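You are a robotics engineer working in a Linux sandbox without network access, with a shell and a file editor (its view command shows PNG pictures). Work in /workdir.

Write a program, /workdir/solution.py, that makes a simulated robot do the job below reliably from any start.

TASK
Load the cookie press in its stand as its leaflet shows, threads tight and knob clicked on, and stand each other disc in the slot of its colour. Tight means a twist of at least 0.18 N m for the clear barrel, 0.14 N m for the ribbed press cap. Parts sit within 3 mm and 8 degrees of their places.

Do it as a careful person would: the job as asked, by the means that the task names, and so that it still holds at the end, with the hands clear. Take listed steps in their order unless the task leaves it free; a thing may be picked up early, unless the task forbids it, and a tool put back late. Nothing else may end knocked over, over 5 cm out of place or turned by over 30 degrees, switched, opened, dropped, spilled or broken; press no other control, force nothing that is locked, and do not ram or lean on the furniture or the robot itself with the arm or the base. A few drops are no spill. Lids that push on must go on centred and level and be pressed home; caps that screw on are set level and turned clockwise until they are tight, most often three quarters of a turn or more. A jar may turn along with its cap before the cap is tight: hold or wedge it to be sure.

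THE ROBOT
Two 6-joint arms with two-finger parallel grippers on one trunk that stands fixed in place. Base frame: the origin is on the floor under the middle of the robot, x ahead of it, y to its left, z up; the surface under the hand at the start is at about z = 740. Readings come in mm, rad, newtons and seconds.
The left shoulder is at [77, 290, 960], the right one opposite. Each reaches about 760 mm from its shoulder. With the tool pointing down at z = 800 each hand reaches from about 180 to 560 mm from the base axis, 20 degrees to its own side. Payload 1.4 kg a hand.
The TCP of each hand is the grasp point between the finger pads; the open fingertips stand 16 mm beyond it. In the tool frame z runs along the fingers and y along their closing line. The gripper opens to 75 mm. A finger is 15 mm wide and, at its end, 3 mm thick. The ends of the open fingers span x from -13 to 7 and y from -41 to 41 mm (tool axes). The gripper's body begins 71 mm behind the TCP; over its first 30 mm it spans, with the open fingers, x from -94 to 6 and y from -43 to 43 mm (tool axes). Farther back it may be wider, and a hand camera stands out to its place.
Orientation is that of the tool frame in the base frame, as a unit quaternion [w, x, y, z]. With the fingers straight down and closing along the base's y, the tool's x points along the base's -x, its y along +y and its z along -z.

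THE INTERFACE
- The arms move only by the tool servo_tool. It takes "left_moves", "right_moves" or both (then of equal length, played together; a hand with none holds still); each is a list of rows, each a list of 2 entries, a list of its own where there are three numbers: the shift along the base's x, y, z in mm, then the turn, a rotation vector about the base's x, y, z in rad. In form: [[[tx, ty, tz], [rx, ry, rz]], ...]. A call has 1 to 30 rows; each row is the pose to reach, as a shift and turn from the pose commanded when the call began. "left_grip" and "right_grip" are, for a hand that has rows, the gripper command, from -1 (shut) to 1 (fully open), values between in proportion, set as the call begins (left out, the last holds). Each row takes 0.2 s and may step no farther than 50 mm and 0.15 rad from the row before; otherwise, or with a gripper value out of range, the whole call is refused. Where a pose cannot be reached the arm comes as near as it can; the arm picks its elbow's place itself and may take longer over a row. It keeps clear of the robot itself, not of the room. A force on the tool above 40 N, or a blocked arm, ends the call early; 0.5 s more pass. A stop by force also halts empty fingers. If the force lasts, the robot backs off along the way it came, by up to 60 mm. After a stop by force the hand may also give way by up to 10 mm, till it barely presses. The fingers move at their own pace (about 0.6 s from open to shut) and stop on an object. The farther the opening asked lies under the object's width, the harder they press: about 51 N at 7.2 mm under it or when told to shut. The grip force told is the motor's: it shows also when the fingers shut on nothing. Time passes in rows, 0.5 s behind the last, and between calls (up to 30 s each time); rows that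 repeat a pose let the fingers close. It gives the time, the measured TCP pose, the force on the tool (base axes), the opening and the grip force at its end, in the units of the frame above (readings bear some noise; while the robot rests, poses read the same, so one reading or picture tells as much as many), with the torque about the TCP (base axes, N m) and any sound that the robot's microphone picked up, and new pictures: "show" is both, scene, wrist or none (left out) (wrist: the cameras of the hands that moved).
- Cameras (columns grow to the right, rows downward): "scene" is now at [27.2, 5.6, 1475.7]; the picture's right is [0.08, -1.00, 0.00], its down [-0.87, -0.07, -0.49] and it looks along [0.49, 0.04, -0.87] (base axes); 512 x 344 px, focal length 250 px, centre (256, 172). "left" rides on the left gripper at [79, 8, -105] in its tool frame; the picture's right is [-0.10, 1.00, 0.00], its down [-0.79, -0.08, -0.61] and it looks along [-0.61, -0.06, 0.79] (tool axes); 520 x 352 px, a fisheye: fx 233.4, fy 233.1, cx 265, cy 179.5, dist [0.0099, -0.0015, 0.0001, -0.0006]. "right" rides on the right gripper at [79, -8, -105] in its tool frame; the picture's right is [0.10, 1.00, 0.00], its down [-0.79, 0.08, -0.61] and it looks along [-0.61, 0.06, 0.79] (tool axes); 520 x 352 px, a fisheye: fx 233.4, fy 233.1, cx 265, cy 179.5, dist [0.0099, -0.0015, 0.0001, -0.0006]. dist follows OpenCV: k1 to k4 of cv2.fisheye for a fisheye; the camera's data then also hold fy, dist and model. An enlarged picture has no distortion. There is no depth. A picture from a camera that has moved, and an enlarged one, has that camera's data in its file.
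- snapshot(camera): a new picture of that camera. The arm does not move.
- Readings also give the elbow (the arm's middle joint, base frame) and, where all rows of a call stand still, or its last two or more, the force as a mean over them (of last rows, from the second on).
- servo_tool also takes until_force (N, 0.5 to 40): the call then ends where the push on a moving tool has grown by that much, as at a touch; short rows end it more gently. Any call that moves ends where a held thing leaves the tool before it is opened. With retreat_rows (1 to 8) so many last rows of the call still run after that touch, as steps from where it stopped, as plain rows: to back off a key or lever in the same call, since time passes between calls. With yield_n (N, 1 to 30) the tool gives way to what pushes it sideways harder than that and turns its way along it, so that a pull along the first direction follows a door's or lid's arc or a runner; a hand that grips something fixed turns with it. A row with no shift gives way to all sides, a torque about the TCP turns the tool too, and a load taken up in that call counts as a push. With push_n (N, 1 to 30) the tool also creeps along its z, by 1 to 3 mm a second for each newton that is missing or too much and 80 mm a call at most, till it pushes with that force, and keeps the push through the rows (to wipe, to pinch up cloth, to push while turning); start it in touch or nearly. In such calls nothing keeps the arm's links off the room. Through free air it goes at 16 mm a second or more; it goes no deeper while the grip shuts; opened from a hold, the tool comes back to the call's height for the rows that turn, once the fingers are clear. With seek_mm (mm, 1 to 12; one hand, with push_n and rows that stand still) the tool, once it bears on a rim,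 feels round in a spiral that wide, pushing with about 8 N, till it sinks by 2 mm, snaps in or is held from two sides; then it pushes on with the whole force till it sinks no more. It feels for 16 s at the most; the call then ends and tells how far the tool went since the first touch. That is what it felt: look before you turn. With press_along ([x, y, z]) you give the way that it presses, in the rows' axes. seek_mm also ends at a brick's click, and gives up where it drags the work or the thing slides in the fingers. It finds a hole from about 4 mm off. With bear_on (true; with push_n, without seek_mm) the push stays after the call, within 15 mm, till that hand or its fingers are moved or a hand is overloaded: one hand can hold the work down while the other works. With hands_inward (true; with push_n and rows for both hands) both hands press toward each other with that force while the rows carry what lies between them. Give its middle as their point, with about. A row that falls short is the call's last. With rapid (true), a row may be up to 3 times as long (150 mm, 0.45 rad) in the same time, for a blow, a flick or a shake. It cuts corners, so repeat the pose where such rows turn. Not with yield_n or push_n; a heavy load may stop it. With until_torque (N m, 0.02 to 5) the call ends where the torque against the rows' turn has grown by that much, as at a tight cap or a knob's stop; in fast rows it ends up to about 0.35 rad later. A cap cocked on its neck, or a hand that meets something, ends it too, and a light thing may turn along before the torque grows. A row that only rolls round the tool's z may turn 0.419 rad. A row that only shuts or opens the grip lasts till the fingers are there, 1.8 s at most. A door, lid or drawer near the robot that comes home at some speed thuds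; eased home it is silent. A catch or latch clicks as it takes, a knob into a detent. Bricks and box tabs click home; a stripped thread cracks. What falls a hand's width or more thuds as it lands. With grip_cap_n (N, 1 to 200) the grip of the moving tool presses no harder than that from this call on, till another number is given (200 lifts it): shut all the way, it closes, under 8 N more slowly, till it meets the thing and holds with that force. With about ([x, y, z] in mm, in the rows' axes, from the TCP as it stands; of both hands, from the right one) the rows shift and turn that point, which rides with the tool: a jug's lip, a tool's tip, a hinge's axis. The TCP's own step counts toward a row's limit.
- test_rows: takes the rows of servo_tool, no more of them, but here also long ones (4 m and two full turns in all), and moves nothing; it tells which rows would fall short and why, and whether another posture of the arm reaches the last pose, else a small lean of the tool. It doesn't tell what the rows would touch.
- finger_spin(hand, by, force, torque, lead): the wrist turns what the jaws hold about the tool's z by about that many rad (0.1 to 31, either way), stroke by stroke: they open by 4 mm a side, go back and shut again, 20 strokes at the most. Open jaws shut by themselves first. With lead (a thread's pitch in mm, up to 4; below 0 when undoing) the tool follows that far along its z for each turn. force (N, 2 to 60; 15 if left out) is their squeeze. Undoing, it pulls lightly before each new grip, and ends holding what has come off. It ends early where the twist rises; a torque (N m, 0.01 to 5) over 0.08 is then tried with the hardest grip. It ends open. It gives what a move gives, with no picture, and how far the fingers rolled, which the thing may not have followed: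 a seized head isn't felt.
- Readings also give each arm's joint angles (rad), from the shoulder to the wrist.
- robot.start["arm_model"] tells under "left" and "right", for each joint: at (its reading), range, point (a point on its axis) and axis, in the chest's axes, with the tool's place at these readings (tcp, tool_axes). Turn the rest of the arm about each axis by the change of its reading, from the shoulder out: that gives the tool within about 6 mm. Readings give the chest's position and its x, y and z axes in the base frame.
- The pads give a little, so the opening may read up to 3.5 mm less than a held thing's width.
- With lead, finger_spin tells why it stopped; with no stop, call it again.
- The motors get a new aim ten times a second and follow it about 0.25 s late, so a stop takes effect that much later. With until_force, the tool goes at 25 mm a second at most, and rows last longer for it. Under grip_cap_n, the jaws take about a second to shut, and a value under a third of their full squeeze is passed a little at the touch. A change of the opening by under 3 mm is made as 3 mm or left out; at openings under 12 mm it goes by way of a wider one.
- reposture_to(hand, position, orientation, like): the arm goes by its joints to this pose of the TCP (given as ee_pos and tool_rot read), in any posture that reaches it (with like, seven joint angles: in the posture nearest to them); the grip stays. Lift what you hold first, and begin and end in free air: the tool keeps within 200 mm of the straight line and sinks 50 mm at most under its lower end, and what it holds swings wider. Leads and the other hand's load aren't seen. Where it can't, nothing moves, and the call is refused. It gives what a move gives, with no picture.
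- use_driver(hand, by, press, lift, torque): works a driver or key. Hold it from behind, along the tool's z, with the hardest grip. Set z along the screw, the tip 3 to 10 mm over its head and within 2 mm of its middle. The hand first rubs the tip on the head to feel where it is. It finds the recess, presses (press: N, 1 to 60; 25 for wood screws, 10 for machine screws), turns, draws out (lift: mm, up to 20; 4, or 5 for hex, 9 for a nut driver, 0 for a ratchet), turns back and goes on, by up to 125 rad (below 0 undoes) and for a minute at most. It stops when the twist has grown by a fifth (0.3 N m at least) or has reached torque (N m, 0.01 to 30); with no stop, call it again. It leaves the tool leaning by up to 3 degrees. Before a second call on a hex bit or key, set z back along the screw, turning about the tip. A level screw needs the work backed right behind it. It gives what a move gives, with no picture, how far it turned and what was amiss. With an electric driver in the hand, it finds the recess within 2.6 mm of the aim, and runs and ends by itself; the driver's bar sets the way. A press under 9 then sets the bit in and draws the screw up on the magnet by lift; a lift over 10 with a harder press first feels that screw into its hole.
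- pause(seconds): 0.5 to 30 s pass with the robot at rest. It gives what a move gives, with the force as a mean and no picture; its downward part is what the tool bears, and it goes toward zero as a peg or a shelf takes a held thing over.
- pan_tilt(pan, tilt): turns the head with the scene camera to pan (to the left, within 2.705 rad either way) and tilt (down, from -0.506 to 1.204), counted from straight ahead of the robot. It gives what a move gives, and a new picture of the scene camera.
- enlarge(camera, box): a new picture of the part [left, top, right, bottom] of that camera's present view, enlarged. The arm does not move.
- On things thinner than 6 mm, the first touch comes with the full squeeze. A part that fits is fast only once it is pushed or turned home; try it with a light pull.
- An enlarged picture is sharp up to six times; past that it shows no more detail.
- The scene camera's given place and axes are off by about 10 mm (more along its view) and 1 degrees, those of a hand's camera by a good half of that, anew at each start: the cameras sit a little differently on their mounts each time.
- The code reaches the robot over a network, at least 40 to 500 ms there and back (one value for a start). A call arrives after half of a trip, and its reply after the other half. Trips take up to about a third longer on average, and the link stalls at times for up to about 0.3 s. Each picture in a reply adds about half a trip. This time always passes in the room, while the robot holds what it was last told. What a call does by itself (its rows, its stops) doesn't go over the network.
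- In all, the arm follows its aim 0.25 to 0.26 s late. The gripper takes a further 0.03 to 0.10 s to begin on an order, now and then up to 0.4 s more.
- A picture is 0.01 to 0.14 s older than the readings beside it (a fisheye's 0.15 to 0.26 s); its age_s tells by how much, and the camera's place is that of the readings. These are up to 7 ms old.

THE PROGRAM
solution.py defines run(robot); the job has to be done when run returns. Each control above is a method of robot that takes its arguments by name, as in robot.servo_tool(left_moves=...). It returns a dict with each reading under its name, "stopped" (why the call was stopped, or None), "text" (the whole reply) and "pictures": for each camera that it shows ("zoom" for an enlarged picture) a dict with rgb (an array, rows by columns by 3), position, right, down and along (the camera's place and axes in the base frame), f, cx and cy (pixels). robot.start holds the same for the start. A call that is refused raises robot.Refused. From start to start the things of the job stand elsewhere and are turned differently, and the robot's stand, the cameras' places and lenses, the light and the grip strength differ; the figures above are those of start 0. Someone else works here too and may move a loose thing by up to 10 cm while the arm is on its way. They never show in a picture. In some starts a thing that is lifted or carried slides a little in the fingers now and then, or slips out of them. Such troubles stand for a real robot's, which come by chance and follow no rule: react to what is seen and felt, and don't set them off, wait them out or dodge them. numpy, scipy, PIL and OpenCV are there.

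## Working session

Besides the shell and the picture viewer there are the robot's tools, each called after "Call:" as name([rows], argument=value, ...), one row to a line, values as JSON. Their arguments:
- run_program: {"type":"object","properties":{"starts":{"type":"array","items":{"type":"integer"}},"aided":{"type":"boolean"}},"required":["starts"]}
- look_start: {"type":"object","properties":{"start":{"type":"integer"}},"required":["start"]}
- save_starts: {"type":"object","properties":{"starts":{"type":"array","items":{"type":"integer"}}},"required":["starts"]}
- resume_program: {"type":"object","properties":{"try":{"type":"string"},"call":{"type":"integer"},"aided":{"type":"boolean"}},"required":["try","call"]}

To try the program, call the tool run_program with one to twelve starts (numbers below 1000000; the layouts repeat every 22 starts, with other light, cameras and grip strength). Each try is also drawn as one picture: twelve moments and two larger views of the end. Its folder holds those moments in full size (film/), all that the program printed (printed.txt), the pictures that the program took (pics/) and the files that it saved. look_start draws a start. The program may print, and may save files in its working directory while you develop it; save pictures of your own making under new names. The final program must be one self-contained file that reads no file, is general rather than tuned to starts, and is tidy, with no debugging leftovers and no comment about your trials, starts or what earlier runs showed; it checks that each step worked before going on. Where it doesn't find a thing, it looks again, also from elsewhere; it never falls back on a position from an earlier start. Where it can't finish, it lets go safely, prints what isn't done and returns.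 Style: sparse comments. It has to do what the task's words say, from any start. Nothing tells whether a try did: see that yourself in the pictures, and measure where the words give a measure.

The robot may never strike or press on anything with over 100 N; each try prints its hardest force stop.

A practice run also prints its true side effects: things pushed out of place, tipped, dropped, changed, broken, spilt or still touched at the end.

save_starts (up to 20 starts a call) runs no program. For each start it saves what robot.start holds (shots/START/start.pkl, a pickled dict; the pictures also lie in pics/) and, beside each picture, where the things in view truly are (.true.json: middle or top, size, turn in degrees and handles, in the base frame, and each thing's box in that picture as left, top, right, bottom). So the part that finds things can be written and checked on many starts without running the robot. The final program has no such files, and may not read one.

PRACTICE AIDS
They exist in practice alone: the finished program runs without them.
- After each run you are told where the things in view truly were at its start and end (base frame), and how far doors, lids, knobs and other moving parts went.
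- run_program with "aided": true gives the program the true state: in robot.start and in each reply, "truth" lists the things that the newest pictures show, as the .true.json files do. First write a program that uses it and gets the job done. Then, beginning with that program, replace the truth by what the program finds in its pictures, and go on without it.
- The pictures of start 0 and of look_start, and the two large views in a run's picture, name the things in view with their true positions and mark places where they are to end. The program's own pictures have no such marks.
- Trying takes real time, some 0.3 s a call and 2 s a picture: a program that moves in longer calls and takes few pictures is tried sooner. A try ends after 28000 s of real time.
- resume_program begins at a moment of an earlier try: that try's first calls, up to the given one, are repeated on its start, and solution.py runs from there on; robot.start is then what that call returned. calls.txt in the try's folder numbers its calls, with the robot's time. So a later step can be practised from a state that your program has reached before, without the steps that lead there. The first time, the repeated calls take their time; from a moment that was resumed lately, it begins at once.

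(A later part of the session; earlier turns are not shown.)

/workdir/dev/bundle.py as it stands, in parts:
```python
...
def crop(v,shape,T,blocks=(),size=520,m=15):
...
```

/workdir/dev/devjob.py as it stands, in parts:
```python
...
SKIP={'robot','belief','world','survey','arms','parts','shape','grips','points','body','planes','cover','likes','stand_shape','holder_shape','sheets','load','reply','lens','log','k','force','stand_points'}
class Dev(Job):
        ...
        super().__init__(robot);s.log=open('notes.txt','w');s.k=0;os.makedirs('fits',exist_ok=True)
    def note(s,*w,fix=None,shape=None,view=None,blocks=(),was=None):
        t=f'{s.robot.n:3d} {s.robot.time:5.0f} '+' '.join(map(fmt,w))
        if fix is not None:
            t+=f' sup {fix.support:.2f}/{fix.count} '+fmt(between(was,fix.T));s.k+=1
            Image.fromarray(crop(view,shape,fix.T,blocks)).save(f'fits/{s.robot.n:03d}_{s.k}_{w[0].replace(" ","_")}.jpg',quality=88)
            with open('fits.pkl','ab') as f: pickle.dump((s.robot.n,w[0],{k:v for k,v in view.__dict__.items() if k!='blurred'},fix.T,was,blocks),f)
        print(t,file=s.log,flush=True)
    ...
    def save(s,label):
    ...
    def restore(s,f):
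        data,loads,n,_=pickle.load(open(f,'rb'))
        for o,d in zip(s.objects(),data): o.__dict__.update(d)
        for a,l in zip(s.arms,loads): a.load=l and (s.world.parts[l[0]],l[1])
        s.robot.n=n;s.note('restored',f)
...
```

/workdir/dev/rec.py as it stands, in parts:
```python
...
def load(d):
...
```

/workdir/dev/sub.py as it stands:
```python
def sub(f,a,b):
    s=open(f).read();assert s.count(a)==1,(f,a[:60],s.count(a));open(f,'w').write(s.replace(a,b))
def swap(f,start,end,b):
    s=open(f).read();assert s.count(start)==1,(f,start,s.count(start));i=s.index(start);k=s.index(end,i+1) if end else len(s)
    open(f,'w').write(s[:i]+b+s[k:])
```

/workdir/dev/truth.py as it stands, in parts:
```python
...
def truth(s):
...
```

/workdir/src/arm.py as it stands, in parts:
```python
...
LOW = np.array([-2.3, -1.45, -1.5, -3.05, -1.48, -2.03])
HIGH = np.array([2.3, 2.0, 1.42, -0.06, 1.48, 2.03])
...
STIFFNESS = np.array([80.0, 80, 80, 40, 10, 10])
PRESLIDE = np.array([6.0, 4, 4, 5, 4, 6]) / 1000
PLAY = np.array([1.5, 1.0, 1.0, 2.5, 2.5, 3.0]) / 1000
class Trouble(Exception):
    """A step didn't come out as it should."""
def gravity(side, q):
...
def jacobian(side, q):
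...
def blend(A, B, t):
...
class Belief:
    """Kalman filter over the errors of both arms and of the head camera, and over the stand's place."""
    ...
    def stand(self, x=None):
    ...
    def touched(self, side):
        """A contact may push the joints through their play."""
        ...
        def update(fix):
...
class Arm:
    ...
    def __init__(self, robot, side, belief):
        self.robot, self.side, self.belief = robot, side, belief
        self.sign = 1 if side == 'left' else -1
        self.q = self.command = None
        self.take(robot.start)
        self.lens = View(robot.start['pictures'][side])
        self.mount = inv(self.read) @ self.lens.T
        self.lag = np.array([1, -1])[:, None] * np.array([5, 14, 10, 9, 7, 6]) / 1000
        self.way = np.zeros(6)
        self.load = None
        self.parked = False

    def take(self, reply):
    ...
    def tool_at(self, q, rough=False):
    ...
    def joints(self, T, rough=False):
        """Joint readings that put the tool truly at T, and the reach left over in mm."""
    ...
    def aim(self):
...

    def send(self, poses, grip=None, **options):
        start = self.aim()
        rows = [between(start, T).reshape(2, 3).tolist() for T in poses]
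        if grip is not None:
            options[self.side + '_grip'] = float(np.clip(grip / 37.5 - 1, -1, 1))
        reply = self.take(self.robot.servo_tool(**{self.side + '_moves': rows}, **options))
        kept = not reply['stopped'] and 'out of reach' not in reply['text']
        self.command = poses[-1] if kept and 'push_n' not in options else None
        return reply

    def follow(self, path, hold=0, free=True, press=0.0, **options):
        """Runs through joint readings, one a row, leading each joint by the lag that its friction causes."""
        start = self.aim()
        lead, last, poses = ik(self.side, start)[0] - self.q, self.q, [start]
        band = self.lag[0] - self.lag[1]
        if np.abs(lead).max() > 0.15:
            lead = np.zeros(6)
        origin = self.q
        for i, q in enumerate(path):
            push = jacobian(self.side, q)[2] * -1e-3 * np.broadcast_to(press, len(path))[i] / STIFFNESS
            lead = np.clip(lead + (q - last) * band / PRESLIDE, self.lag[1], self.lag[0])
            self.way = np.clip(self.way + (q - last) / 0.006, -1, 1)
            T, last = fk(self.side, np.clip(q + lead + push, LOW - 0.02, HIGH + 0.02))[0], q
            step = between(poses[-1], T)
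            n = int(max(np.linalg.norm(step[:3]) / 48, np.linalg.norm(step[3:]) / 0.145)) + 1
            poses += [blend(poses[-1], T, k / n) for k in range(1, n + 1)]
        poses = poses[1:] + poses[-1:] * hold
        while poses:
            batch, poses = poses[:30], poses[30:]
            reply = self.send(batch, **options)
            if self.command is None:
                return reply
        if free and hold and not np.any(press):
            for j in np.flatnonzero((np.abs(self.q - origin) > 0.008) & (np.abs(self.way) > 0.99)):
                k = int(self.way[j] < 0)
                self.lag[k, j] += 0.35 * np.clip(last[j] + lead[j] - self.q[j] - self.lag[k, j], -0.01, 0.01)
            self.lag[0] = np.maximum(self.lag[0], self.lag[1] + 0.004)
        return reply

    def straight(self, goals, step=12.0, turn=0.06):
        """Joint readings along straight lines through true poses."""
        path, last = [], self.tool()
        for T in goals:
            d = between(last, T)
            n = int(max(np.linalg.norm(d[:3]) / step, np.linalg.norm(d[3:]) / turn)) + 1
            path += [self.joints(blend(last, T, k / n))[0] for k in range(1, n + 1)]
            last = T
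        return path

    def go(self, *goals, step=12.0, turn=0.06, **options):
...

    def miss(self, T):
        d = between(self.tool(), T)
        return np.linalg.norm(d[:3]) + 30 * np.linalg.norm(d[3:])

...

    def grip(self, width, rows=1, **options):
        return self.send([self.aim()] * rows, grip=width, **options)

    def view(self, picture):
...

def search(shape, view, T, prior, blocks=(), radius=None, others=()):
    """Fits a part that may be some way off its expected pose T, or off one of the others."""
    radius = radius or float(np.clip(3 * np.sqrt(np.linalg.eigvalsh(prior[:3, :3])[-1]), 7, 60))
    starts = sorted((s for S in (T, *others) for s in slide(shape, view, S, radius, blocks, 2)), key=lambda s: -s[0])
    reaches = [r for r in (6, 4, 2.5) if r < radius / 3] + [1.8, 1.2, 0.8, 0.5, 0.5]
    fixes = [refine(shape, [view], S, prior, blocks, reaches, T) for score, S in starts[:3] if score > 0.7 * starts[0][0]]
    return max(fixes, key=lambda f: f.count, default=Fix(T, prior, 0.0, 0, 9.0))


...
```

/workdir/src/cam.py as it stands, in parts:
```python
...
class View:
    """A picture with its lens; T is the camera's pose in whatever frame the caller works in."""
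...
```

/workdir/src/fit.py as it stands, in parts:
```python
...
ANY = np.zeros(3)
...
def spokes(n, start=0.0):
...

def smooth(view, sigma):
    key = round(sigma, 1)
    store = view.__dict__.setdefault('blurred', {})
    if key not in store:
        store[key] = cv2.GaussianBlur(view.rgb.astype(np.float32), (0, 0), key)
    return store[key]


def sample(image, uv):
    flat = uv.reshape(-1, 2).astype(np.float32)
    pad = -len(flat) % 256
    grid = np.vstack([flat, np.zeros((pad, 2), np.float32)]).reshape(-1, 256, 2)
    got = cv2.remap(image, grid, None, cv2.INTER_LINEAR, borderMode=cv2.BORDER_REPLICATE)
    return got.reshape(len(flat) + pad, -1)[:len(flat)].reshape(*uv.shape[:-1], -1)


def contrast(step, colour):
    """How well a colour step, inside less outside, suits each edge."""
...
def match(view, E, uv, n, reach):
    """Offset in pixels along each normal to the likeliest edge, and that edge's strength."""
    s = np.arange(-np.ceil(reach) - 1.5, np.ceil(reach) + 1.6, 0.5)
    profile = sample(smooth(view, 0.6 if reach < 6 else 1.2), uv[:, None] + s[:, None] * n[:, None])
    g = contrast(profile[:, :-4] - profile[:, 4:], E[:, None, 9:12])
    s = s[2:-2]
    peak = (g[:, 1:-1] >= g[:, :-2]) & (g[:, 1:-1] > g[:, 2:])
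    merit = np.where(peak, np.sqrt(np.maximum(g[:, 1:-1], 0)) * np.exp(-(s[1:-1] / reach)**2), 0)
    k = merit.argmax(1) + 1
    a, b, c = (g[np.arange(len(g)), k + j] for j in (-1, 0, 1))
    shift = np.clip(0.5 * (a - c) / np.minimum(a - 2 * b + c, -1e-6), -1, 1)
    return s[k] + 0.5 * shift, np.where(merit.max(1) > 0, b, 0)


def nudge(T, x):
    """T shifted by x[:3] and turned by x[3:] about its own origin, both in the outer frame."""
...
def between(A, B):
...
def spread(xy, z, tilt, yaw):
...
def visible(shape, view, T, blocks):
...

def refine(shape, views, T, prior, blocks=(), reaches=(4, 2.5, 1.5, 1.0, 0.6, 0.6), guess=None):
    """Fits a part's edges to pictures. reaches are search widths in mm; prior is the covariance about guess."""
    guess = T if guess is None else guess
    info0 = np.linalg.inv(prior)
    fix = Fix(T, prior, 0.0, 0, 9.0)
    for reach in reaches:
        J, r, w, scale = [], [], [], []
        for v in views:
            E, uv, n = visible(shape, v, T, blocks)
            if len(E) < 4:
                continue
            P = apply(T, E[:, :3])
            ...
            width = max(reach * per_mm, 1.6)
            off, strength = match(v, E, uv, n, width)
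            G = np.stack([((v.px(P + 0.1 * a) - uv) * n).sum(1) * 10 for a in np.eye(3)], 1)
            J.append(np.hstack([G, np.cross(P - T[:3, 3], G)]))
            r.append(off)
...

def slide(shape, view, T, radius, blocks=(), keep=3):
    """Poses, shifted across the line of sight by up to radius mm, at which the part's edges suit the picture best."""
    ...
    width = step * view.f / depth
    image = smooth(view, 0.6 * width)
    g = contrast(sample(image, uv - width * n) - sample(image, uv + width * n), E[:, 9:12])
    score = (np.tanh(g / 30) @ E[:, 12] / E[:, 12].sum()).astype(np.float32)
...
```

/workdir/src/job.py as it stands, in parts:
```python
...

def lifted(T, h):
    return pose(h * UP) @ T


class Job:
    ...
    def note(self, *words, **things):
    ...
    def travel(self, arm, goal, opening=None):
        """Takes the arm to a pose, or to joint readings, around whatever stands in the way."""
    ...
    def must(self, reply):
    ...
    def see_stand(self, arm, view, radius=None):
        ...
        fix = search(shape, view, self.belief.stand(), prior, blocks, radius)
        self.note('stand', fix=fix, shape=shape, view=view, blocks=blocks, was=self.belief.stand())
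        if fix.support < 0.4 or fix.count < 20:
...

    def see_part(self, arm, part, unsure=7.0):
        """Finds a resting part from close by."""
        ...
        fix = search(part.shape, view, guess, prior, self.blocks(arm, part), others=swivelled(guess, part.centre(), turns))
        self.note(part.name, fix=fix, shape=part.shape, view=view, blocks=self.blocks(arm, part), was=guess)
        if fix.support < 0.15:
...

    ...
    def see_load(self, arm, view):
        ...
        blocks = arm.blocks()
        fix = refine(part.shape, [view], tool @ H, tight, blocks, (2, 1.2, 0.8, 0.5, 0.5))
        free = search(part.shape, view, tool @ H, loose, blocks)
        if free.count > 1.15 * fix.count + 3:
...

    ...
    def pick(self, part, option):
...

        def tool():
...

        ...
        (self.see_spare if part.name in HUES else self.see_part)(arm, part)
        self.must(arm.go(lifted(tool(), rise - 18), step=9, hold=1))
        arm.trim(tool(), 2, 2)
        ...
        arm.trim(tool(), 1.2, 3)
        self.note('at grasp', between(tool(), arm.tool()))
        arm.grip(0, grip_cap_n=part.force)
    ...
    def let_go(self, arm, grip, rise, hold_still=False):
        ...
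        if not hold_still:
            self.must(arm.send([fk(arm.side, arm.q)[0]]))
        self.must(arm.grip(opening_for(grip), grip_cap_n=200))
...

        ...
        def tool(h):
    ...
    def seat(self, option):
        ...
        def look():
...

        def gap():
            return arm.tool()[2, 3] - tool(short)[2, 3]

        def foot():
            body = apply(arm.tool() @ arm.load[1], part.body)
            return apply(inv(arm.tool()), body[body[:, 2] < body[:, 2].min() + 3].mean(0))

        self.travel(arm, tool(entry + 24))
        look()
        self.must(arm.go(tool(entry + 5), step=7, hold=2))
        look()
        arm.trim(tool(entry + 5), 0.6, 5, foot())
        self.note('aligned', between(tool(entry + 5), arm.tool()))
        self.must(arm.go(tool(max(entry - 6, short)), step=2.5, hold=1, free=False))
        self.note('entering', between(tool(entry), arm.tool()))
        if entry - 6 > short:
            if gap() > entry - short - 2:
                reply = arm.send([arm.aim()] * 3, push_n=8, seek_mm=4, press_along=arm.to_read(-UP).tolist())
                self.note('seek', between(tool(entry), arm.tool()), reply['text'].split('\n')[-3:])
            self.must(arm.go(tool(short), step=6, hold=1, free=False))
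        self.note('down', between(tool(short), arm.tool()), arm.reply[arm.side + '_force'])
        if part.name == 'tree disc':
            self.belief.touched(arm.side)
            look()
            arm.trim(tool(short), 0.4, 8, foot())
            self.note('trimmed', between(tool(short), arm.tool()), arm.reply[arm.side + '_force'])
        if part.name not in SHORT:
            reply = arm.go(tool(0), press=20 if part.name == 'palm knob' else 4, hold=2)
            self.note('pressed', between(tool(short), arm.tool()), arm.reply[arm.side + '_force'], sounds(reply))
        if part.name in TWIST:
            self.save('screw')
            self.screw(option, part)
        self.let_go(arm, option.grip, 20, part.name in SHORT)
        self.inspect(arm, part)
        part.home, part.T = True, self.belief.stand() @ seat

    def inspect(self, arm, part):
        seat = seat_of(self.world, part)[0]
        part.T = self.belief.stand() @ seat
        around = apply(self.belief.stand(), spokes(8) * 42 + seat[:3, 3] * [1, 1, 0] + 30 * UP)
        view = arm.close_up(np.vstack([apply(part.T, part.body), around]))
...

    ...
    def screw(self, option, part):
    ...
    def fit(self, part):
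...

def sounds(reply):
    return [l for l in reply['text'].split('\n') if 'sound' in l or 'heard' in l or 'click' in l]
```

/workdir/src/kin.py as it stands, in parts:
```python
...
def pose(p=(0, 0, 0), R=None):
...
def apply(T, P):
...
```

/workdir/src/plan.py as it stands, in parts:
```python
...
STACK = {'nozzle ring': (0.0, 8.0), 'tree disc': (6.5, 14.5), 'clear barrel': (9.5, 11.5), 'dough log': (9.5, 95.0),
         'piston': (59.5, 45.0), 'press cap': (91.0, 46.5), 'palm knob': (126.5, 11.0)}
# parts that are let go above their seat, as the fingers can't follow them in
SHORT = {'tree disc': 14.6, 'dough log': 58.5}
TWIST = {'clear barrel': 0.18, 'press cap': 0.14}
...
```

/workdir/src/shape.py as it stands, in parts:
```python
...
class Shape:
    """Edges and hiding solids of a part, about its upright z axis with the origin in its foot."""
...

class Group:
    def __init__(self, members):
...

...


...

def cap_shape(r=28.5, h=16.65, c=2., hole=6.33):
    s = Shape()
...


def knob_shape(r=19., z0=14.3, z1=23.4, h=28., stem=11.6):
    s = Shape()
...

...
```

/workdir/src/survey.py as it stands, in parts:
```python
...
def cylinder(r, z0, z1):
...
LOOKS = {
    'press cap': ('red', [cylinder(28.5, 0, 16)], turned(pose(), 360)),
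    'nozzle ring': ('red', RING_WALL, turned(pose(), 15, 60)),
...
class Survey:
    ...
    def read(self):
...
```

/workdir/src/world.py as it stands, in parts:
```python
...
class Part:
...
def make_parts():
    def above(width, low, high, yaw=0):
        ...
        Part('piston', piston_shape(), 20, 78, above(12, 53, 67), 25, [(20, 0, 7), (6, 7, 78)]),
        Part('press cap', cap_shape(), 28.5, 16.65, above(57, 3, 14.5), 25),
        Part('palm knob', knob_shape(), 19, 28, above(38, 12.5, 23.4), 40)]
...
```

View /tmp/a.png

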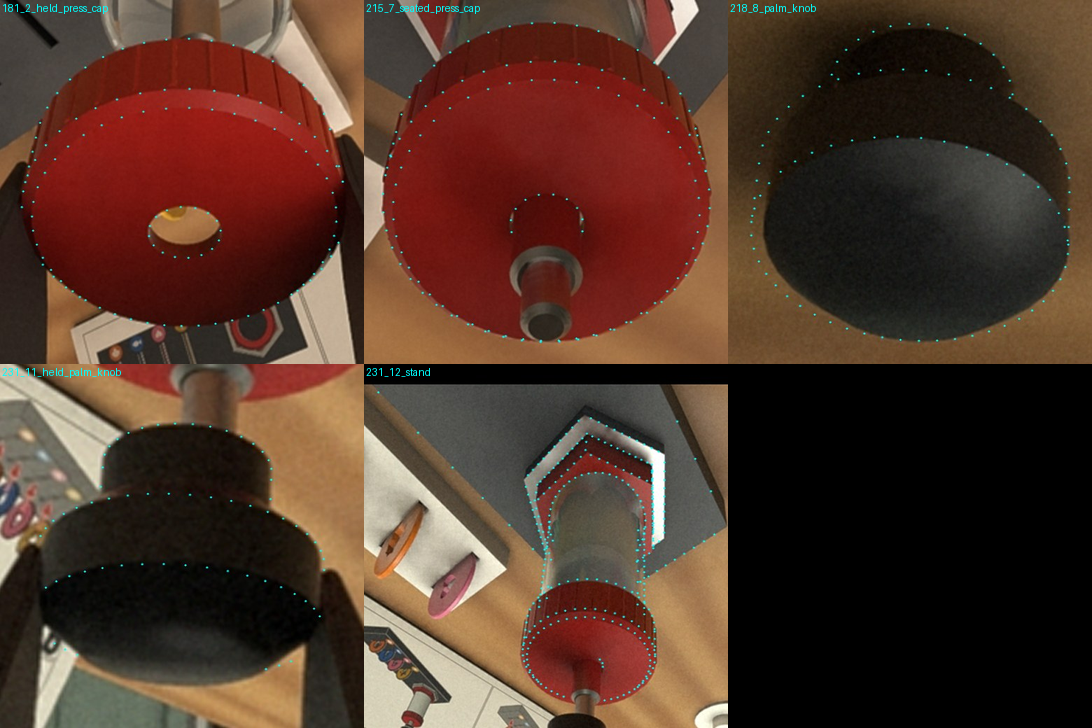

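```bash
cd /workdir; cat > dev/lagfit.py <<'E'
import sys,pickle,glob;sys.path[:0]=['/workdir/src','/workdir/dev']
from job import *
from rec import load
def samples(d,side):
    L=load(d);cmd=None
    if L[0][2]['time_s']>0:
        w=open(d+'/notes.txt').readline().split();cmd=pickle.load(open(w[-1],'rb'))[0][4+(side=='right')]['command']
    class R: start=pickle.load(open('/workdir/runs/013_start15/log.pkl','rb'))[2]
    a=Arm(R,side,Belief());a.take(L[0][2]);out=[]
    for n,kw,r,t in L[1:]:
        if 'time_s' not in r: continue
        q0=a.q;a.take(r)
        if n=='reposture_to' and kw['hand']==side:
            w,x,y,z=kw['orientation'];cmd=pose(kw['position'],Rotation.from_quat([x,y,z,w]).as_matrix())
        elif n=='servo_tool' and side+'_moves' in kw and cmd is not None:
            Q=np.array([ik(side,T)[0] for T in [cmd]+[nudge(cmd,np.ravel(m)) for m in kw[side+'_moves']]]);cmd=nudge(cmd,np.ravel(kw[side+'_moves'][-1]))
            if r['stopped'] or 'out of reach' in r['text'] or 'push_n' in kw: cmd=None;continue
            way=np.zeros(6)
            for dq in np.diff(Q,axis=0): way=np.clip(way+dq/.025,-1,1)
            way[(np.abs(a.q-q0)<.015)|(np.abs(way)<.99)]=0
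            J=jacobian(side,a.q);tau=J[:3].T@r[side+'_force']/1e3+J[3:].T@r[side+'_wrist_torque']
            free='until_torque' not in kw and r[side+'_grasp_force']<1
            out.append(np.array([Q[-1]-a.q,way*free,gravity(side,a.q),tau]))
    return out
if __name__=='__main__':
  for group in sys.argv[1:]:
    for side in('left','right'):
        S=np.array([s for g in group.split(',') for d in glob.glob('/workdir/runs/'+g) for s in samples(d,side)])
        if len(S)<10: continue
        print(group,side,len(S))
        for j in range(6):
            lag,w,g,tau=S[:,:,j].T;kp=np.linalg.lstsq(np.c_[lag,g,1+0*g],-tau,rcond=None)[0];m=w!=0
            A=np.c_[w,1+0*w,g,w*abs(g)][m];lam=np.diag([0,.3,.1,.3]);x=np.linalg.solve(A.T@A+lam**2,A.T@lag[m]*1e3)
            print('  j%d n%3d kp %5.1f (g %.2f) band %5.1f c %5.1f cg %5.1f bg %5.1f rms %.1f  g %.1f..%.1f'%(j,m.sum(),kp[0],kp[1],*x,np.std(A@x-lag[m]*1e3),g.min(),g.max()))
E
python3 dev/lagfit.py '01[3678]_start15,020_start15' '00[2-8]_start0,01[012]_start0'; ls runs | tr '\n' ' '
```

```text
01[3678]_start15,020_start15 left 497
  j0 n 18 kp  31.0 (g 0.00) band   3.2 c   1.7 cg   0.0 bg   0.0 rms 2.9  g 0.0..0.0
  j1 n 90 kp  23.3 (g 0.00) band   2.7 c   0.9 cg  -0.2 bg   1.6 rms 4.5  g 2.9..11.4
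  j2 n124 kp  75.6 (g -0.17) band  15.1 c  -7.1 cg   1.3 bg  -1.3 rms 7.3  g 2.4..5.4
  j3 n137 kp -12.1 (g -0.68) band   9.7 c  -0.6 cg  -2.1 bg  -1.2 rms 5.5  g -0.4..0.9
  j4 n 13 kp   4.5 (g 0.07) band   8.1 c  -1.6 cg  20.6 bg  -1.0 rms 2.2  g -0.1..0.3
  j5 n 27 kp   3.4 (g 0.00) band   7.3 c  -0.0 cg  -0.0 bg  -0.0 rms 3.0  g -0.0..0.0
01[3678]_start15,020_start15 right 64
  j0 n  9 kp  17.4 (g 0.00) band   4.1 c   1.1 cg   0.0 bg   0.0 rms 8.7  g 0.0..0.0
  j1 n 16 kp  49.0 (g -0.04) band   8.6 c  -2.5 cg  -0.1 bg   0.7 rms 5.6  g 2.9..10.7
  j2 n 15 kp  56.3 (g 0.77) band -16.7 c  13.2 cg  -3.3 bg   5.3 rms 7.7  g 3.9..5.6
  j3 n 17 kp   4.1 (g -0.52) band  11.4 c   6.7 cg   7.5 bg   1.3 rms 7.3  g 0.1..0.8
  j4 n  6 kp  -1.7 (g -0.24) band   3.1 c  -3.9 cg -26.3 bg   3.0 rms 5.2  g -0.1..0.1
  j5 n  9 kp   1.5 (g 0.00) band   3.4 c  -2.4 cg   0.0 bg   0.0 rms 5.9  g -0.0..0.0
002_start1 003_start0 005_start0 006_start0 007_start15 007_start17 008_start16 008_start5 008_start7 009_start1 009_start12 009_start14 009_start17 009_start2 009_start20 009_start21 009_start3 009_start4 009_start6 009_start8 009_start9 010_start15 011_start15 012_start15 013_start15 014_start15 015_start15 016_start15 017_start15 018_start15 019_start15 020_start15 Traceback (most recent call last):
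  File "/workdir/dev/lagfit.py", line 28, in <module>
    S=np.array([s for g in group.split(',') for d in glob.glob('/workdir/runs/'+g) for s in samples(d,side)])
                                                                                            ~~~~~~~^^^^^^^^
  File "/workdir/dev/lagfit.py", line 5, in samples
    L=load(d);cmd=None
  File "/workdir/dev/rec.py", line 16, in load
    with open(d+'/log.pkl','rb') as f:
         ~~~~^^^^^^^^^^^^^^^^^^^
FileNotFoundError: [Errno 2] No such file or directory: '/workdir/runs/003_start0/log.pkl'
```

```bash
cd /workdir; cat > dev/refit.py <<'E'
import sys,pickle,glob;sys.path[:0]=['/workdir/src','/workdir/dev']
from job import *
from devjob import fmt
from bundle import crop
from PIL import Image
def records(pat):
    for d in sorted(glob.glob('/workdir/runs/'+pat)):
        try: f=open(d+'/fits.pkl','rb')
        except FileNotFoundError: continue
        while True:
            try: n,name,vd,T,was,blocks,*more=pickle.load(f)
            except EOFError: break
            v=View.__new__(View);v.__dict__.update(vd)
            yield d.split('/')[-1],n,name,v,T,was,blocks,(more[0] if more else {})
P=make_parts()
E
cat > /tmp/t.py <<'E'
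import sys;sys.path[:0]=['/workdir/dev']
from refit import *
from scipy.optimize import minimize
R=[r for r in records('020_start15') if 'cap' in r[2]]
for d,n,name,v,T,was,blocks,_ in R:
    # radial profile of edge offsets in mm for each rim
    sh=cap_shape();out=[]
    for k,(E,n1,n2,inner,w) in enumerate(sh.creases):
        s=Shape();s.creases=[(E,n1,n2,inner,1)];s.solids=sh.solids
        Ev,uv,nn=visible(s,v,T,blocks)
        if len(Ev)<5: continue
        Ev=Ev.copy();Ev[:,9:12]=0
        off,st=match(v,Ev,uv,nn,5);pm=v.f/np.linalg.norm(T[:3,3]-v.T[:3,3])
        out.append((k,len(Ev),np.round(np.percentile(off/pm,[25,50,75]),2).tolist(),int(np.median(st))))
    print(n,name,T[:3,3].round(1),round(pm,1),out)
d,n,name,v,T,was,blocks,_=R[-1]
Image.fromarray(v.rgb).resize((v.w*2,v.h*2),Image.LANCZOS).save('/tmp/a.png')
E
python3 /tmp/t.py
```

```text
175 press cap [ 278.3   90.2  740.1] 3.9 [(0, 48, [-0.03, 0.16, 0.65], 6), (1, 48, [0.04, 0.62, 1.0], 17), (2, 19, [-0.02, 0.02, 0.09], 19)]
181 held press cap [ 399.2   93.9  927.6] 3.6 [(0, 48, [0.02, 0.08, 0.12], 20), (1, 30, [-0.09, -0.01, 0.07], 24), (2, 19, [-0.06, -0.03, 0.0], 55)]
183 held press cap [ 400.1   93.6  906.6] 3.6 [(0, 48, [0.01, 0.06, 0.13], 22), (1, 30, [-0.07, -0.0, 0.08], 24), (2, 19, [-0.07, -0.04, 0.0], 48)]
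215 seated press cap [ 397.8   94.4  858.2] 4.2 [(0, 48, [0.03, 0.06, 0.11], 11), (1, 48, [-0.09, -0.01, 0.04], 34), (2, 19, [-0.04, -0.01, 0.02], 29)]
```

View /tmp/a.png

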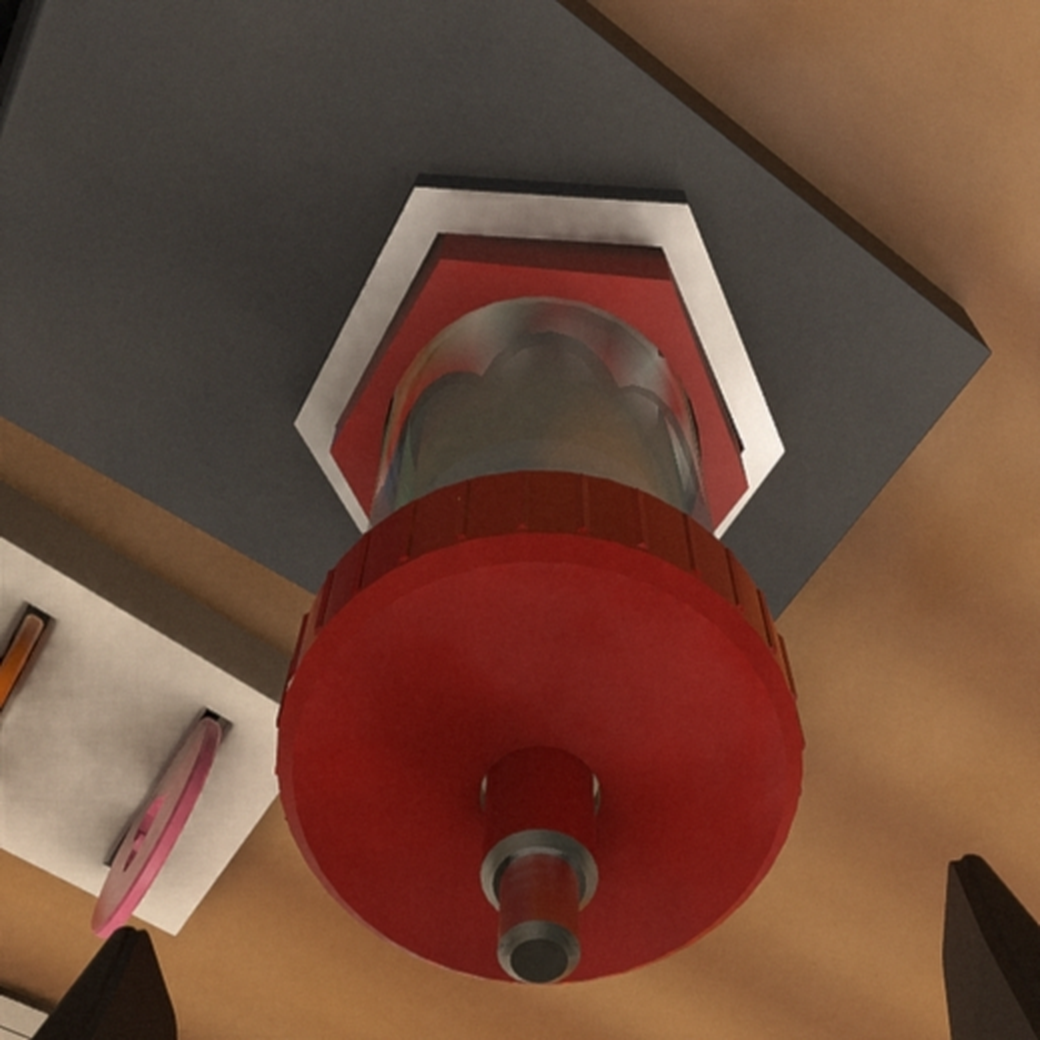

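```bash
cd /workdir; cp src/fit.py /tmp/fit_old.py; PYTHONPATH=dev python3 - <<'E'
from sub import *
sub('src/shape.py',"r=28.5, h=16.65, c=2., hole=6.33","r=29.05, h=17., c=2., hole=6.45")
sub('src/world.py',"cap_shape(), 28.5, 16.65, above(57, 3, 14.5), 25)","cap_shape(), 29, 17, above(58, 3, 15), 25)")
sub('src/survey.py',"cylinder(28.5, 0, 16)","cylinder(29, 0, 16)")
sub('src/plan.py',"'press cap': (91.0, 46.5)","'press cap': (93.5, 33.0)")
swap('src/fit.py','def smooth(view','def sample(','''def smooth(view, sigma, evened=False):
    """The blurred picture; evened, an edge in the shade counts nearly as much as in the light."""
    key = round(sigma, 1), evened
    store = view.__dict__.setdefault('blurred', {})
    if key not in store:
        image = cv2.GaussianBlur(view.rgb.astype(np.float32), (0, 0), key[0])
        store[key] = 22 * np.sqrt(image + 6) if evened else image
    return store[key]


''')
swap('src/fit.py','    s = np.arange(-np.ceil(reach) - 1.5','    peak =','''    half = 3 if view.f > 600 else 2
    s = np.arange(-2 * np.ceil(reach) - half - 1, 2 * np.ceil(reach) + half + 2) / 2
    profile = sample(smooth(view, 0.3 * half if reach < 6 else 1.2, True), uv[:, None] + s[:, None] * n[:, None])
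    g = contrast(profile[:, :-2 * half] - profile[:, 2 * half:], E[:, None, 9:12])
    s = s[half:-half]
''')
sub('src/fit.py',"image = smooth(view, 0.6 * width)","image = smooth(view, 0.6 * width, True)")
sub('src/shape.py',"""class Group:""","""class Colourless:
    \"\"\"A shape against a background that isn't known.\"\"\"

    def __init__(self, shape):
        self.shape, self.solids = shape, shape.solids

    def edges(self, eye):
        return self.shape.edges(eye) * np.r_[np.ones(9), 0, 0, 0, 1]


class Group:""")
E
cat > /tmp/t.py <<'E'
import sys;sys.path[:0]=['/workdir/dev']
from refit import *
ims=[]
for d,n,name,v,T,was,blocks,_ in list(records('018_start15'))+list(records('020_start15')):
    w=name.replace('held ','').replace('seated ','')
    if w not in P or 'seated' in name: continue
    sh=P[w].shape;o=f'{n} {name:18s}'
    held=name.startswith('held')
    for S in (sh,Colourless(sh)):
        f=search(S,v,was,spread(2,2,1,1) if held else spread(7,1.5,1 if 'dough' not in w else 5,7),blocks)
        o+=f' {f.support:.2f}/{f.count:3d} '+fmt(between(T,f.T))[:-1].split('|')[0]+']'
    if not held:
        o+=' neg'
        for dx in ([70,0,0],[0,70,0],[-50,-50,0]):
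            o+=' %.2f'%search(sh,v,pose(dx)@was,spread(7,1.5,1,7),blocks).support
    print(o)
E
python3 /tmp/t.py
```

```text
45 tree disc          0.61/ 59 [0.0 -0.7 -0.6] 0.71/ 68 [0.0 -0.2 -0.2] neg 0.00 0.04 0.00
50 tree disc          0.60/ 58 [-0.0 -0.0 -0.1] 0.83/ 80 [-0.0 0.1 0.2] neg 0.00 0.00 0.00
55 held tree disc     0.58/ 44 [-0.0 0.0 -0.1] 0.88/ 67 [-0.1 0.0 0.1]
57 held tree disc     0.55/ 42 [-0.2 0.1 0.1] 0.87/ 66 [-0.3 0.1 0.5]
61 held tree disc     0.57/ 43 [-0.1 0.0 0.0] 0.79/ 62 [-0.2 -0.1 0.1]
70 clear barrel       0.56/104 [-0.1 0.0 -0.0] 0.55/102 [0.0 -0.1 0.0] neg 0.21 0.01 0.08
76 held clear barrel  0.79/139 [1.1 -0.2 0.1] 0.86/151 [1.1 -0.2 0.0]
83 clear barrel       0.67/125 [-0.1 -0.0 0.7] 0.60/113 [-0.0 -0.1 0.1] neg 0.10 0.00 0.05
90 held clear barrel  0.76/131 [-0.1 -0.1 0.1] 0.83/142 [-0.3 -0.0 0.2]
92 held clear barrel  0.66/114 [-0.0 0.0 0.1] 0.73/125 [-0.1 0.1 0.2]
128 dough log          0.52/ 68 [-0.2 -0.0 0.1] 0.67/ 87 [0.7 0.3 -0.4] neg 0.04 0.02 0.14
138 held dough log     0.17/ 18 [1.4 -0.2 3.3] 0.68/ 73 [0.7 0.4 -0.2]
140 held dough log     0.18/ 19 [0.9 0.8 3.5] 0.70/ 74 [0.7 0.4 -0.2]
150 piston             0.84/114 [-1.1 -0.8 2.0] 0.85/115 [-1.1 -0.8 1.9] neg 0.07 0.10 0.20
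161 held piston        0.64/ 74 [0.8 0.5 -0.9] 0.83/ 95 [0.2 0.2 -0.2]
163 held piston        0.67/ 77 [-0.1 -0.0 0.1] 0.83/ 95 [-0.1 -0.0 0.1]
175 press cap          0.70/ 97 [-0.2 -0.6 0.0] 0.79/110 [-0.2 -0.6 0.0] neg 0.00 0.00 0.00
175 press cap          0.73/102 [0.1 -0.6 0.2] 0.85/118 [0.1 -0.6 0.3] neg 0.00 0.00 0.00
181 held press cap     0.61/ 69 [1.4 -1.3 -2.5] 0.81/ 92 [1.5 -1.1 -2.2]
183 held press cap     0.70/ 80 [1.2 -1.1 -1.8] 0.82/ 94 [1.4 -1.1 -2.1]
218 palm knob          0.43/ 40 [1.8 0.4 -1.3] 0.50/ 46 [1.6 0.5 -1.1] neg 0.17 0.08 0.24
229 held palm knob     0.54/ 34 [0.8 0.7 -0.6] 0.79/ 50 [1.1 1.0 -0.8]
231 held palm knob     0.53/ 34 [0.4 0.4 -0.3] 0.75/ 47 [0.9 0.9 -0.8]
```

```bash
cd /workdir; cat > /tmp/t.py <<'E'
import sys;sys.path[:0]=['/workdir/dev']
from refit import *
fs=[]
for d,n,name,v,T,was,blocks,_ in list(records('020_start15')):
    if 'knob' not in name or n==231: continue
    sh=P['palm knob'].shape
    f=search(Colourless(sh),v,T,spread(4,4,1,1),blocks);print(f.support,fmt(between(T,f.T)))
    v.rgb=(255*(v.rgb/255)**.5).astype(np.uint8)
    Image.fromarray(crop(v,sh,f.T,blocks)).save(f'/tmp/k{n}.png')
E
python3 /tmp/t.py; python3 dev/mont.py 2 1 /tmp/k218.png /tmp/k229.png
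```

```text
0.8191489361702128 [4.3 0.7 -4.0|-0.4 0.2 0.0]
0.90625 [2.1 2.1 -1.8|-0.2 -0.3 0.0]
```

View /tmp/a.png

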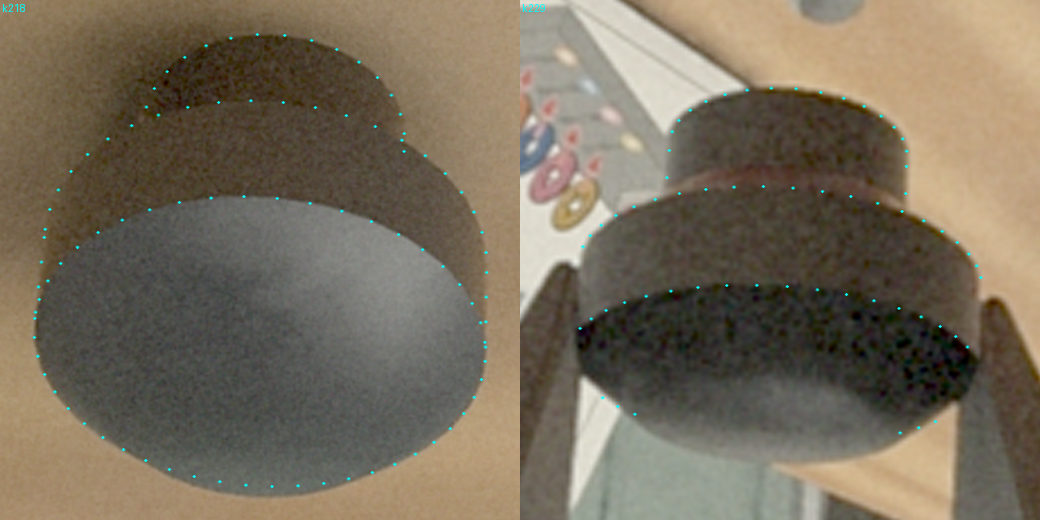

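```bash
cd /workdir; python3 - <<'E'
import sys;sys.path[:0]=['/workdir/src','/workdir/dev']
from truth import *
from collections import Counter,defaultdict
S=defaultdict(Counter)
for s in range(22):
    for k,t in truth(s).items(): S[k][tuple(t.get('size',()))]+=1
for k,v in S.items():
    if sum(v.values())>6: print(k,dict(v))
print([k for k,v in S.items() if sum(v.values())<=6])
E
```

```text
slate press stand {(280.0, 96.0, 30.0): 22}
nozzle ring {(57.0, 65.0, 21.0): 22}
tree disc {(48.0, 48.0, 3.0): 22}
chilled dough log {(39.0, 39.0, 50.0): 22}
press piston {(40.0, 40.0, 78.0): 22}
star disc {(48.0, 48.0, 3.0): 22}
heart disc {(48.0, 48.0, 3.0): 22}
fish disc {(48.0, 48.0, 3.0): 22}
shell disc {(48.0, 48.0, 3.0): 22}
clear barrel {(48.0, 48.0, 95.0): 22}
ribbed press cap {(58.0, 58.0, 17.0): 22}
black palm knob {(38.0, 38.0, 28.0): 22}
disc rest {(60.0, 60.0, 18.0): 22}
dough coaster {(68.0, 68.0, 4.0): 22}
purple lead {(): 21}
white disc holder {(144.0, 64.0, 18.0): 19}
purple round plug {(12.0, 12.0, 44.0): 14}
blue lead {(): 14}
cookie press leaflet {(420.0, 193.0, 265.0): 14}
['purple flat plug', 'blue flat plug', 'purple work lamp', 'blue round plug']
```

```bash
cd /workdir; PYTHONPATH=dev python3 - <<'E'
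from sub import *
sub('src/shape.py',"r=19., z0=14.3, z1=23.4, h=28., stem=11.6","r=18.7, z0=14.1, z1=23.0, stem=11.4")
swap('src/shape.py','class Colourless:','class Group:','')
sub('src/fit.py',"""            off, strength = match(v, E, uv, n, width)
""","""            if reach < 0.7 or plain:
                E[:, 9:12] = ANY
            off, strength = match(v, E, uv, n, width)
""")
sub('src/fit.py',"0.6, 0.6), guess=None):","0.6, 0.6), guess=None, plain=False):")
sub('src/fit.py',"def slide(shape, view, T, radius, blocks=(), keep=3):","def slide(shape, view, T, radius, blocks=(), keep=3, plain=False):")
sub('src/fit.py',"width * n), E[:, 9:12])","width * n), E[:, 9:12] * (not plain))")
sub('src/arm.py',"radius=None, others=()):","radius=None, others=(), plain=False):")
sub('src/arm.py',"radius, blocks, 2))","radius, blocks, 2, plain))")
sub('src/arm.py',"blocks, reaches, T) for score, S in starts[:3] if","blocks, reaches, T, plain)\n             for score, S in starts[:3] if")
sub('src/job.py',"(2, 1.2, 0.8, 0.5, 0.5))","(2, 1.2, 0.8, 0.5, 0.5), plain=True)")
sub('src/job.py',"tool @ H, loose, blocks)","tool @ H, loose, blocks, plain=True)")
swap('src/arm.py','    def send(self','    def straight(self','''    def send(self, poses, grip=None, **options):
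        chain = [self.aim()]
        for T in poses:
            step = between(chain[-1], T)
            n = int(max(np.linalg.norm(step[:3]) / 48, np.linalg.norm(step[3:]) / 0.145)) + 1
            chain += [blend(chain[-1], T, k / n) for k in range(1, n + 1)]
        if grip is not None:
            options[self.side + '_grip'] = float(np.clip(grip / 37.5 - 1, -1, 1))
        for i in range(1, len(chain), 30):
            rows = [between(chain[i - 1], T).reshape(2, 3).tolist() for T in chain[i:i + 30]]
            reply = self.take(self.robot.servo_tool(**{self.side + '_moves': rows}, **options))
            if reply['stopped'] or 'out of reach' in reply['text']:
                self.command = None
                return reply
        self.command = chain[-1]
        return reply

    def band(self, q):
        """How far each joint's command must lead it, up or down, before it slides."""
        return self.lag + np.array([[1], [-1]]) * DRAG * np.abs(gravity(self.side, q))

    def follow(self, path, hold=0, free=True, press=0.0, insist=False, **options):
        """Runs through joint readings, one a row, leading each joint by the lag that its friction causes."""
        lead, last, origin, poses = ik(self.side, self.aim())[0] - self.q, self.q, self.q, []
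        if np.abs(lead).max() > 0.15:
            lead = np.zeros(6)
        for q, force in zip(path, np.broadcast_to(press, len(path))):
            high, low = self.band(q)
            change = (q - last) * (high - low) / PRESLIDE
            if insist:
                high, low = np.maximum(high, lead), np.minimum(low, lead)
            lead = np.clip(lead + change, low, high)
            self.way = np.clip(self.way + (q - last) / 0.006, -1, 1)
            push = jacobian(self.side, q)[2] * -1e-3 * force / STIFFNESS
            poses.append(fk(self.side, np.clip(q + lead + push, LOW - 0.02, HIGH + 0.02))[0])
            last = q
        reply = self.send(poses + poses[-1:] * hold, **options)
        if free and hold and not np.any(press) and self.command is not None:
            for j in np.flatnonzero((np.abs(self.q - origin) > 0.008) & (np.abs(self.way) > 0.99)):
                self.lag[int(self.way[j] < 0), j] += 0.35 * np.clip(last[j] - self.q[j], -0.01, 0.01)
            self.lag[0] = np.maximum(self.lag[0], self.lag[1] + 0.002)
        return reply

    def relax(self):
        """Takes the strain off the joints, so that they don't creep on."""
        return self.send([fk(self.side, self.q + self.lag.mean(0))[0]])

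''')
sub('src/arm.py',"np.array([5, 14, 10, 9, 7, 6]) / 1000","np.array([5, 4, 10, 9, 7, 6]) / 1000")
sub('src/arm.py',"PRESLIDE = np","DRAG = np.array([0, 1.5, 0, 0, 0, 0]) / 1000\nPRESLIDE = np")
swap('src/arm.py','    def miss(self','    def grip(self','''    def dipped(self, point, z):
        """The joint readings at which the shoulder alone has brought a point of the tool to height z."""
        q = self.q.copy()
        for _ in range(3):
            p = apply(self.tool_at(q), point)
            _, places, axes = fk(self.side, q)
            q[1] += (z - p[2]) / np.cross(axes[1], p - places[1])[2]
        return q

    def trim(self, point, goal, within, tries, dipping=False):
        """Brings a point of the tool over the goal, or onto the arc that dips to it, by the joints that stick least."""
        for left in range(tries, -1, -1):
            q = self.dipped(point, goal[2]) if dipping else self.q
            p = apply(self.tool_at(q), point)
            d = (goal - p)[:2]
            if np.linalg.norm(d) <= within or not left:
                return np.linalg.norm(d)
            _, places, axes = fk(self.side, q)
            dq = np.zeros(6)
            dq[[0, 3]] = np.linalg.lstsq(np.cross(axes, p - places)[[0, 3], :2].T, d, rcond=0.1)[0]
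            self.follow([self.q + dq], hold=1, free=False, insist=True)

    def dip(self, point, z):
        """Lowers by the shoulder alone, whose arc stays true however it sticks and slips."""
        q = self.dipped(point, z)
        rows = int(abs(q[1] - self.q[1]) / 0.007) + 2
        return self.follow(np.linspace(self.q, q, rows)[1:], hold=2, free=False, insist=True)

''')
swap('src/job.py','        self.must(arm.go(lifted(tool(), rise - 18)','        self.note(\'at grasp\'','''        self.must(arm.go(lifted(tool(), rise - 16), step=9, hold=1))
        arm.trim(PADS, apply(tool(), PADS), 2, 3)
        self.must(arm.go(tool(), step=7, hold=2))
        if part.name == 'tree disc':
            self.see_part(arm, part, 1.0)
        for _ in range(4):
            if abs(between(tool(), arm.tool())[2]) > (0.9 if part.name == 'tree disc' else 2):
                self.must(arm.go(lifted(tool(), 12), hold=1))
                self.must(arm.go(tool(), step=5, hold=2))
        arm.relax()
        arm.trim(PADS, apply(tool(), PADS), 1.2, 4)
''')
sub('src/job.py',"def lifted(T, h):","PADS = np.array([0.0, 0.0, 10.0])\n\n\ndef lifted(T, h):")
sub('src/job.py',"self.must(arm.send([fk(arm.side, arm.q)[0]]))","self.must(arm.relax())")
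swap('src/job.py','        def gap():','    def inspect(self','''        def gap():
            return apply(arm.tool(), foot())[2] - apply(tool(0), foot())[2]

        def foot():
            body = apply(arm.tool() @ arm.load[1], part.body)
            return apply(inv(arm.tool()), body[body[:, 2] < body[:, 2].min() + 3].mean(0))

        def poised():
            q = arm.joints(tool(entry))[0]
            q[1] += 8 / jacobian(arm.side, q)[2, 1]
            return arm.tool_at(q)

        self.travel(arm, tool(entry + 28))
        look()
        for shift in np.vstack([np.zeros((2, 3)), 1.3 * spokes(3), 2.2 * spokes(5, 1)]):
            self.must(arm.go(poised(), step=7, hold=2))
            look()
            miss = arm.trim(foot(), apply(tool(entry), foot()) + shift, 0.5, 6, dipping=True)
            self.note('poised', miss, between(tool(entry), arm.tool()))
            self.must(arm.dip(foot(), apply(tool(entry), foot())[2] - (3 if entry - short < 3 else 8)))
            self.note('dipped', between(tool(entry), arm.tool()), arm.reply[arm.side + '_force'])
            self.belief.touched(arm.side)
            if entry - short < 3 or gap() < entry - 2.2:
                break
            self.must(arm.go(tool(entry + 24)))
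        else:
            raise Trouble(f'the {part.name} does not go in')
        if part.name == 'tree disc':
            look()
            miss = arm.trim(foot(), apply(tool(short), foot()), 0.4, 8)
            self.note('trimmed', miss, between(tool(short), arm.tool()), arm.reply[arm.side + '_force'])
        else:
            self.must(arm.go(tool(short), step=6, hold=1, free=False))
            self.note('down', between(tool(short), arm.tool()), arm.reply[arm.side + '_force'], sounds(arm.reply))
        if part.name not in SHORT:
            for force in (6, 12, 18, 24, 30) if part.name == 'palm knob' else (3,):
                reply = self.must(arm.follow([arm.joints(tool(max(gap() - 3, 0)))[0]] * 2, press=(force - 3, force), hold=2))
                self.note('pressed', force, between(tool(short), arm.tool()), arm.reply[arm.side + '_force'], sounds(reply))
                if sounds(reply):
                    break
        if part.name in TWIST:
            self.save('screw')
            self.screw(option, part)
        self.let_go(arm, option.grip, 20, part.name in SHORT)
        self.inspect(arm, part)
        part.home, part.T = True, self.belief.stand() @ seat

''')
swap('src/job.py','def sounds(reply):',None,'''def sounds(reply):
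    return [l for l in reply['text'].split('\\n') if not l.startswith(('left', 'right', 'time', 'chest', 'head pan', 'stopped'))]
''')
sub('dev/devjob.py',"fix.T,was,blocks),f)","fix.T,was,blocks,dict(prior=prior,cov=fix.cov,support=fix.support)),f)")
sub('dev/devjob.py',"blocks=(),was=None):","blocks=(),was=None,prior=None):")
sub('dev/devjob.py',"SKIP={","SKIP={'lag','radius','height',")
s=open('src/job.py').read().replace('blocks=blocks, was=self.belief.stand())','blocks=blocks, was=self.belief.stand(), prior=prior)').replace('was=guess)','was=guess, prior=prior)')
open('src/job.py','w').write(s)
sub('dev/devjob.py',"o.__dict__.update(d)","o.__dict__.update({k:v for k,v in d.items() if k not in SKIP})")
E
python3 -c "
import sys;sys.path[:0]=['/workdir/src','/workdir/dev']
import devjob"; grep -n "settle" src/*.py
```

```text
(no output)
```

Call:
resume_program(try="020_start15", call=215, aided=true)

```text
start 15: the program crashed; ended at 546 s after 83 calls; force stops 0; side effects: cp heart is still touched; picture: runs/021_start15/film.png
truly, at the start (base frame, mm): slate press stand middle [405.0, 15.0, 755.0], turned -90.0 degrees; nozzle ring middle [522.0, 163.0, 750.0], turned 11.0 degrees; tree disc middle [444.0, 370.0, 759.0], turned -91.0 degrees; chilled dough log middle [457.0, -205.0, 765.0], turned -154.0 degrees; press piston middle [349.0, -212.0, 779.0], turned -101.0 degrees; star disc middle [505.0, 5.0, 769.0], turned -4.0 degrees; heart disc middle [510.0, 77.0, 769.0], turned -4.0 degrees; fish disc middle [503.0, -31.0, 769.0], turned -4.0 degrees; shell disc middle [508.0, 41.0, 769.0], turned -4.0 degrees; clear barrel middle [390.0, 223.0, 764.0], turned 174.0 degrees; ribbed press cap middle [285.0, 96.0, 748.0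], turned 103.0 degrees; black palm knob middle [608.0, -249.0, 754.0], turned -66.0 degrees; dough coaster middle [325.0, -285.0, 742.0], turned 90.0 degrees; white disc holder middle [507.0, 23.0, 749.0], turned -94.0 degrees; disc rest middle [444.0, 370.0, 749.0], turned 89.0 degrees; purple round plug middle [413.0, 444.0, 746.0], turned -90.0 degrees
truly, at the end (base frame, mm): slate press stand middle [405.0, 15.0, 755.0], turned -90.0 degrees; nozzle ring middle [405.0, 100.0, 772.0], turned 29.0 degrees; chilled dough log middle [405.0, 101.0, 797.0], turned -143.0 degrees; press piston middle [406.0, 100.0, 861.0], turned -74.0 degrees; star disc middle [406.0, 10.0, 772.0], turned 0.0 degrees; heart disc middle [409.0, -25.0, 793.0], turned 38.0 degrees; fish disc middle [502.0, -30.0, 769.0], turned -4.0 degrees; shell disc middle [510.0, 41.0, 769.0], turned 176.0 degrees; clear barrel middle [405.0, 100.0, 819.0], turned 48.0 degrees; ribbed press cap middle [405.0, 100.0, 864.0], turned 145.0 degrees; black palm knob middle [406.0, 100.0, 902.0], turned -22.0 degrees; white disc holder middle [507.0, 23.0, 749.0], turned -94.0 degrees; dough coaster middle [325.0, -285.0, 742.0], turned 90.0 degrees; cookie press leaflet middle [690.0, 71.0, 873.0], turned -90.0 degrees; purple lead middle [315.0, 470.0, 742.0]; blue lead middle [314.0, 586.0, 742.0]
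Traceback (most recent call last):
  File "solution.py", line 8, in run
    j.save(p.name);j.fit(p)
                   ~~~~~^^^
  File "/workdir/src/job.py", line 325, in fit
    return self.seat(leave)
           ~~~~~~~~~^^^^^^^
  File "/workdir/src/job.py", line 236, in seat
    look()
    ~~~~^^
  File "/workdir/src/job.py", line 218, in look
    self.see_stand(arm, view)
    ~~~~~~~~~~~~~~^^^^^^^^^^^
  File "/workdir/src/job.py", line 94, in see_stand
    raise Trouble('the stand is not where it was')
arm.Trouble: the stand is not where it was
```

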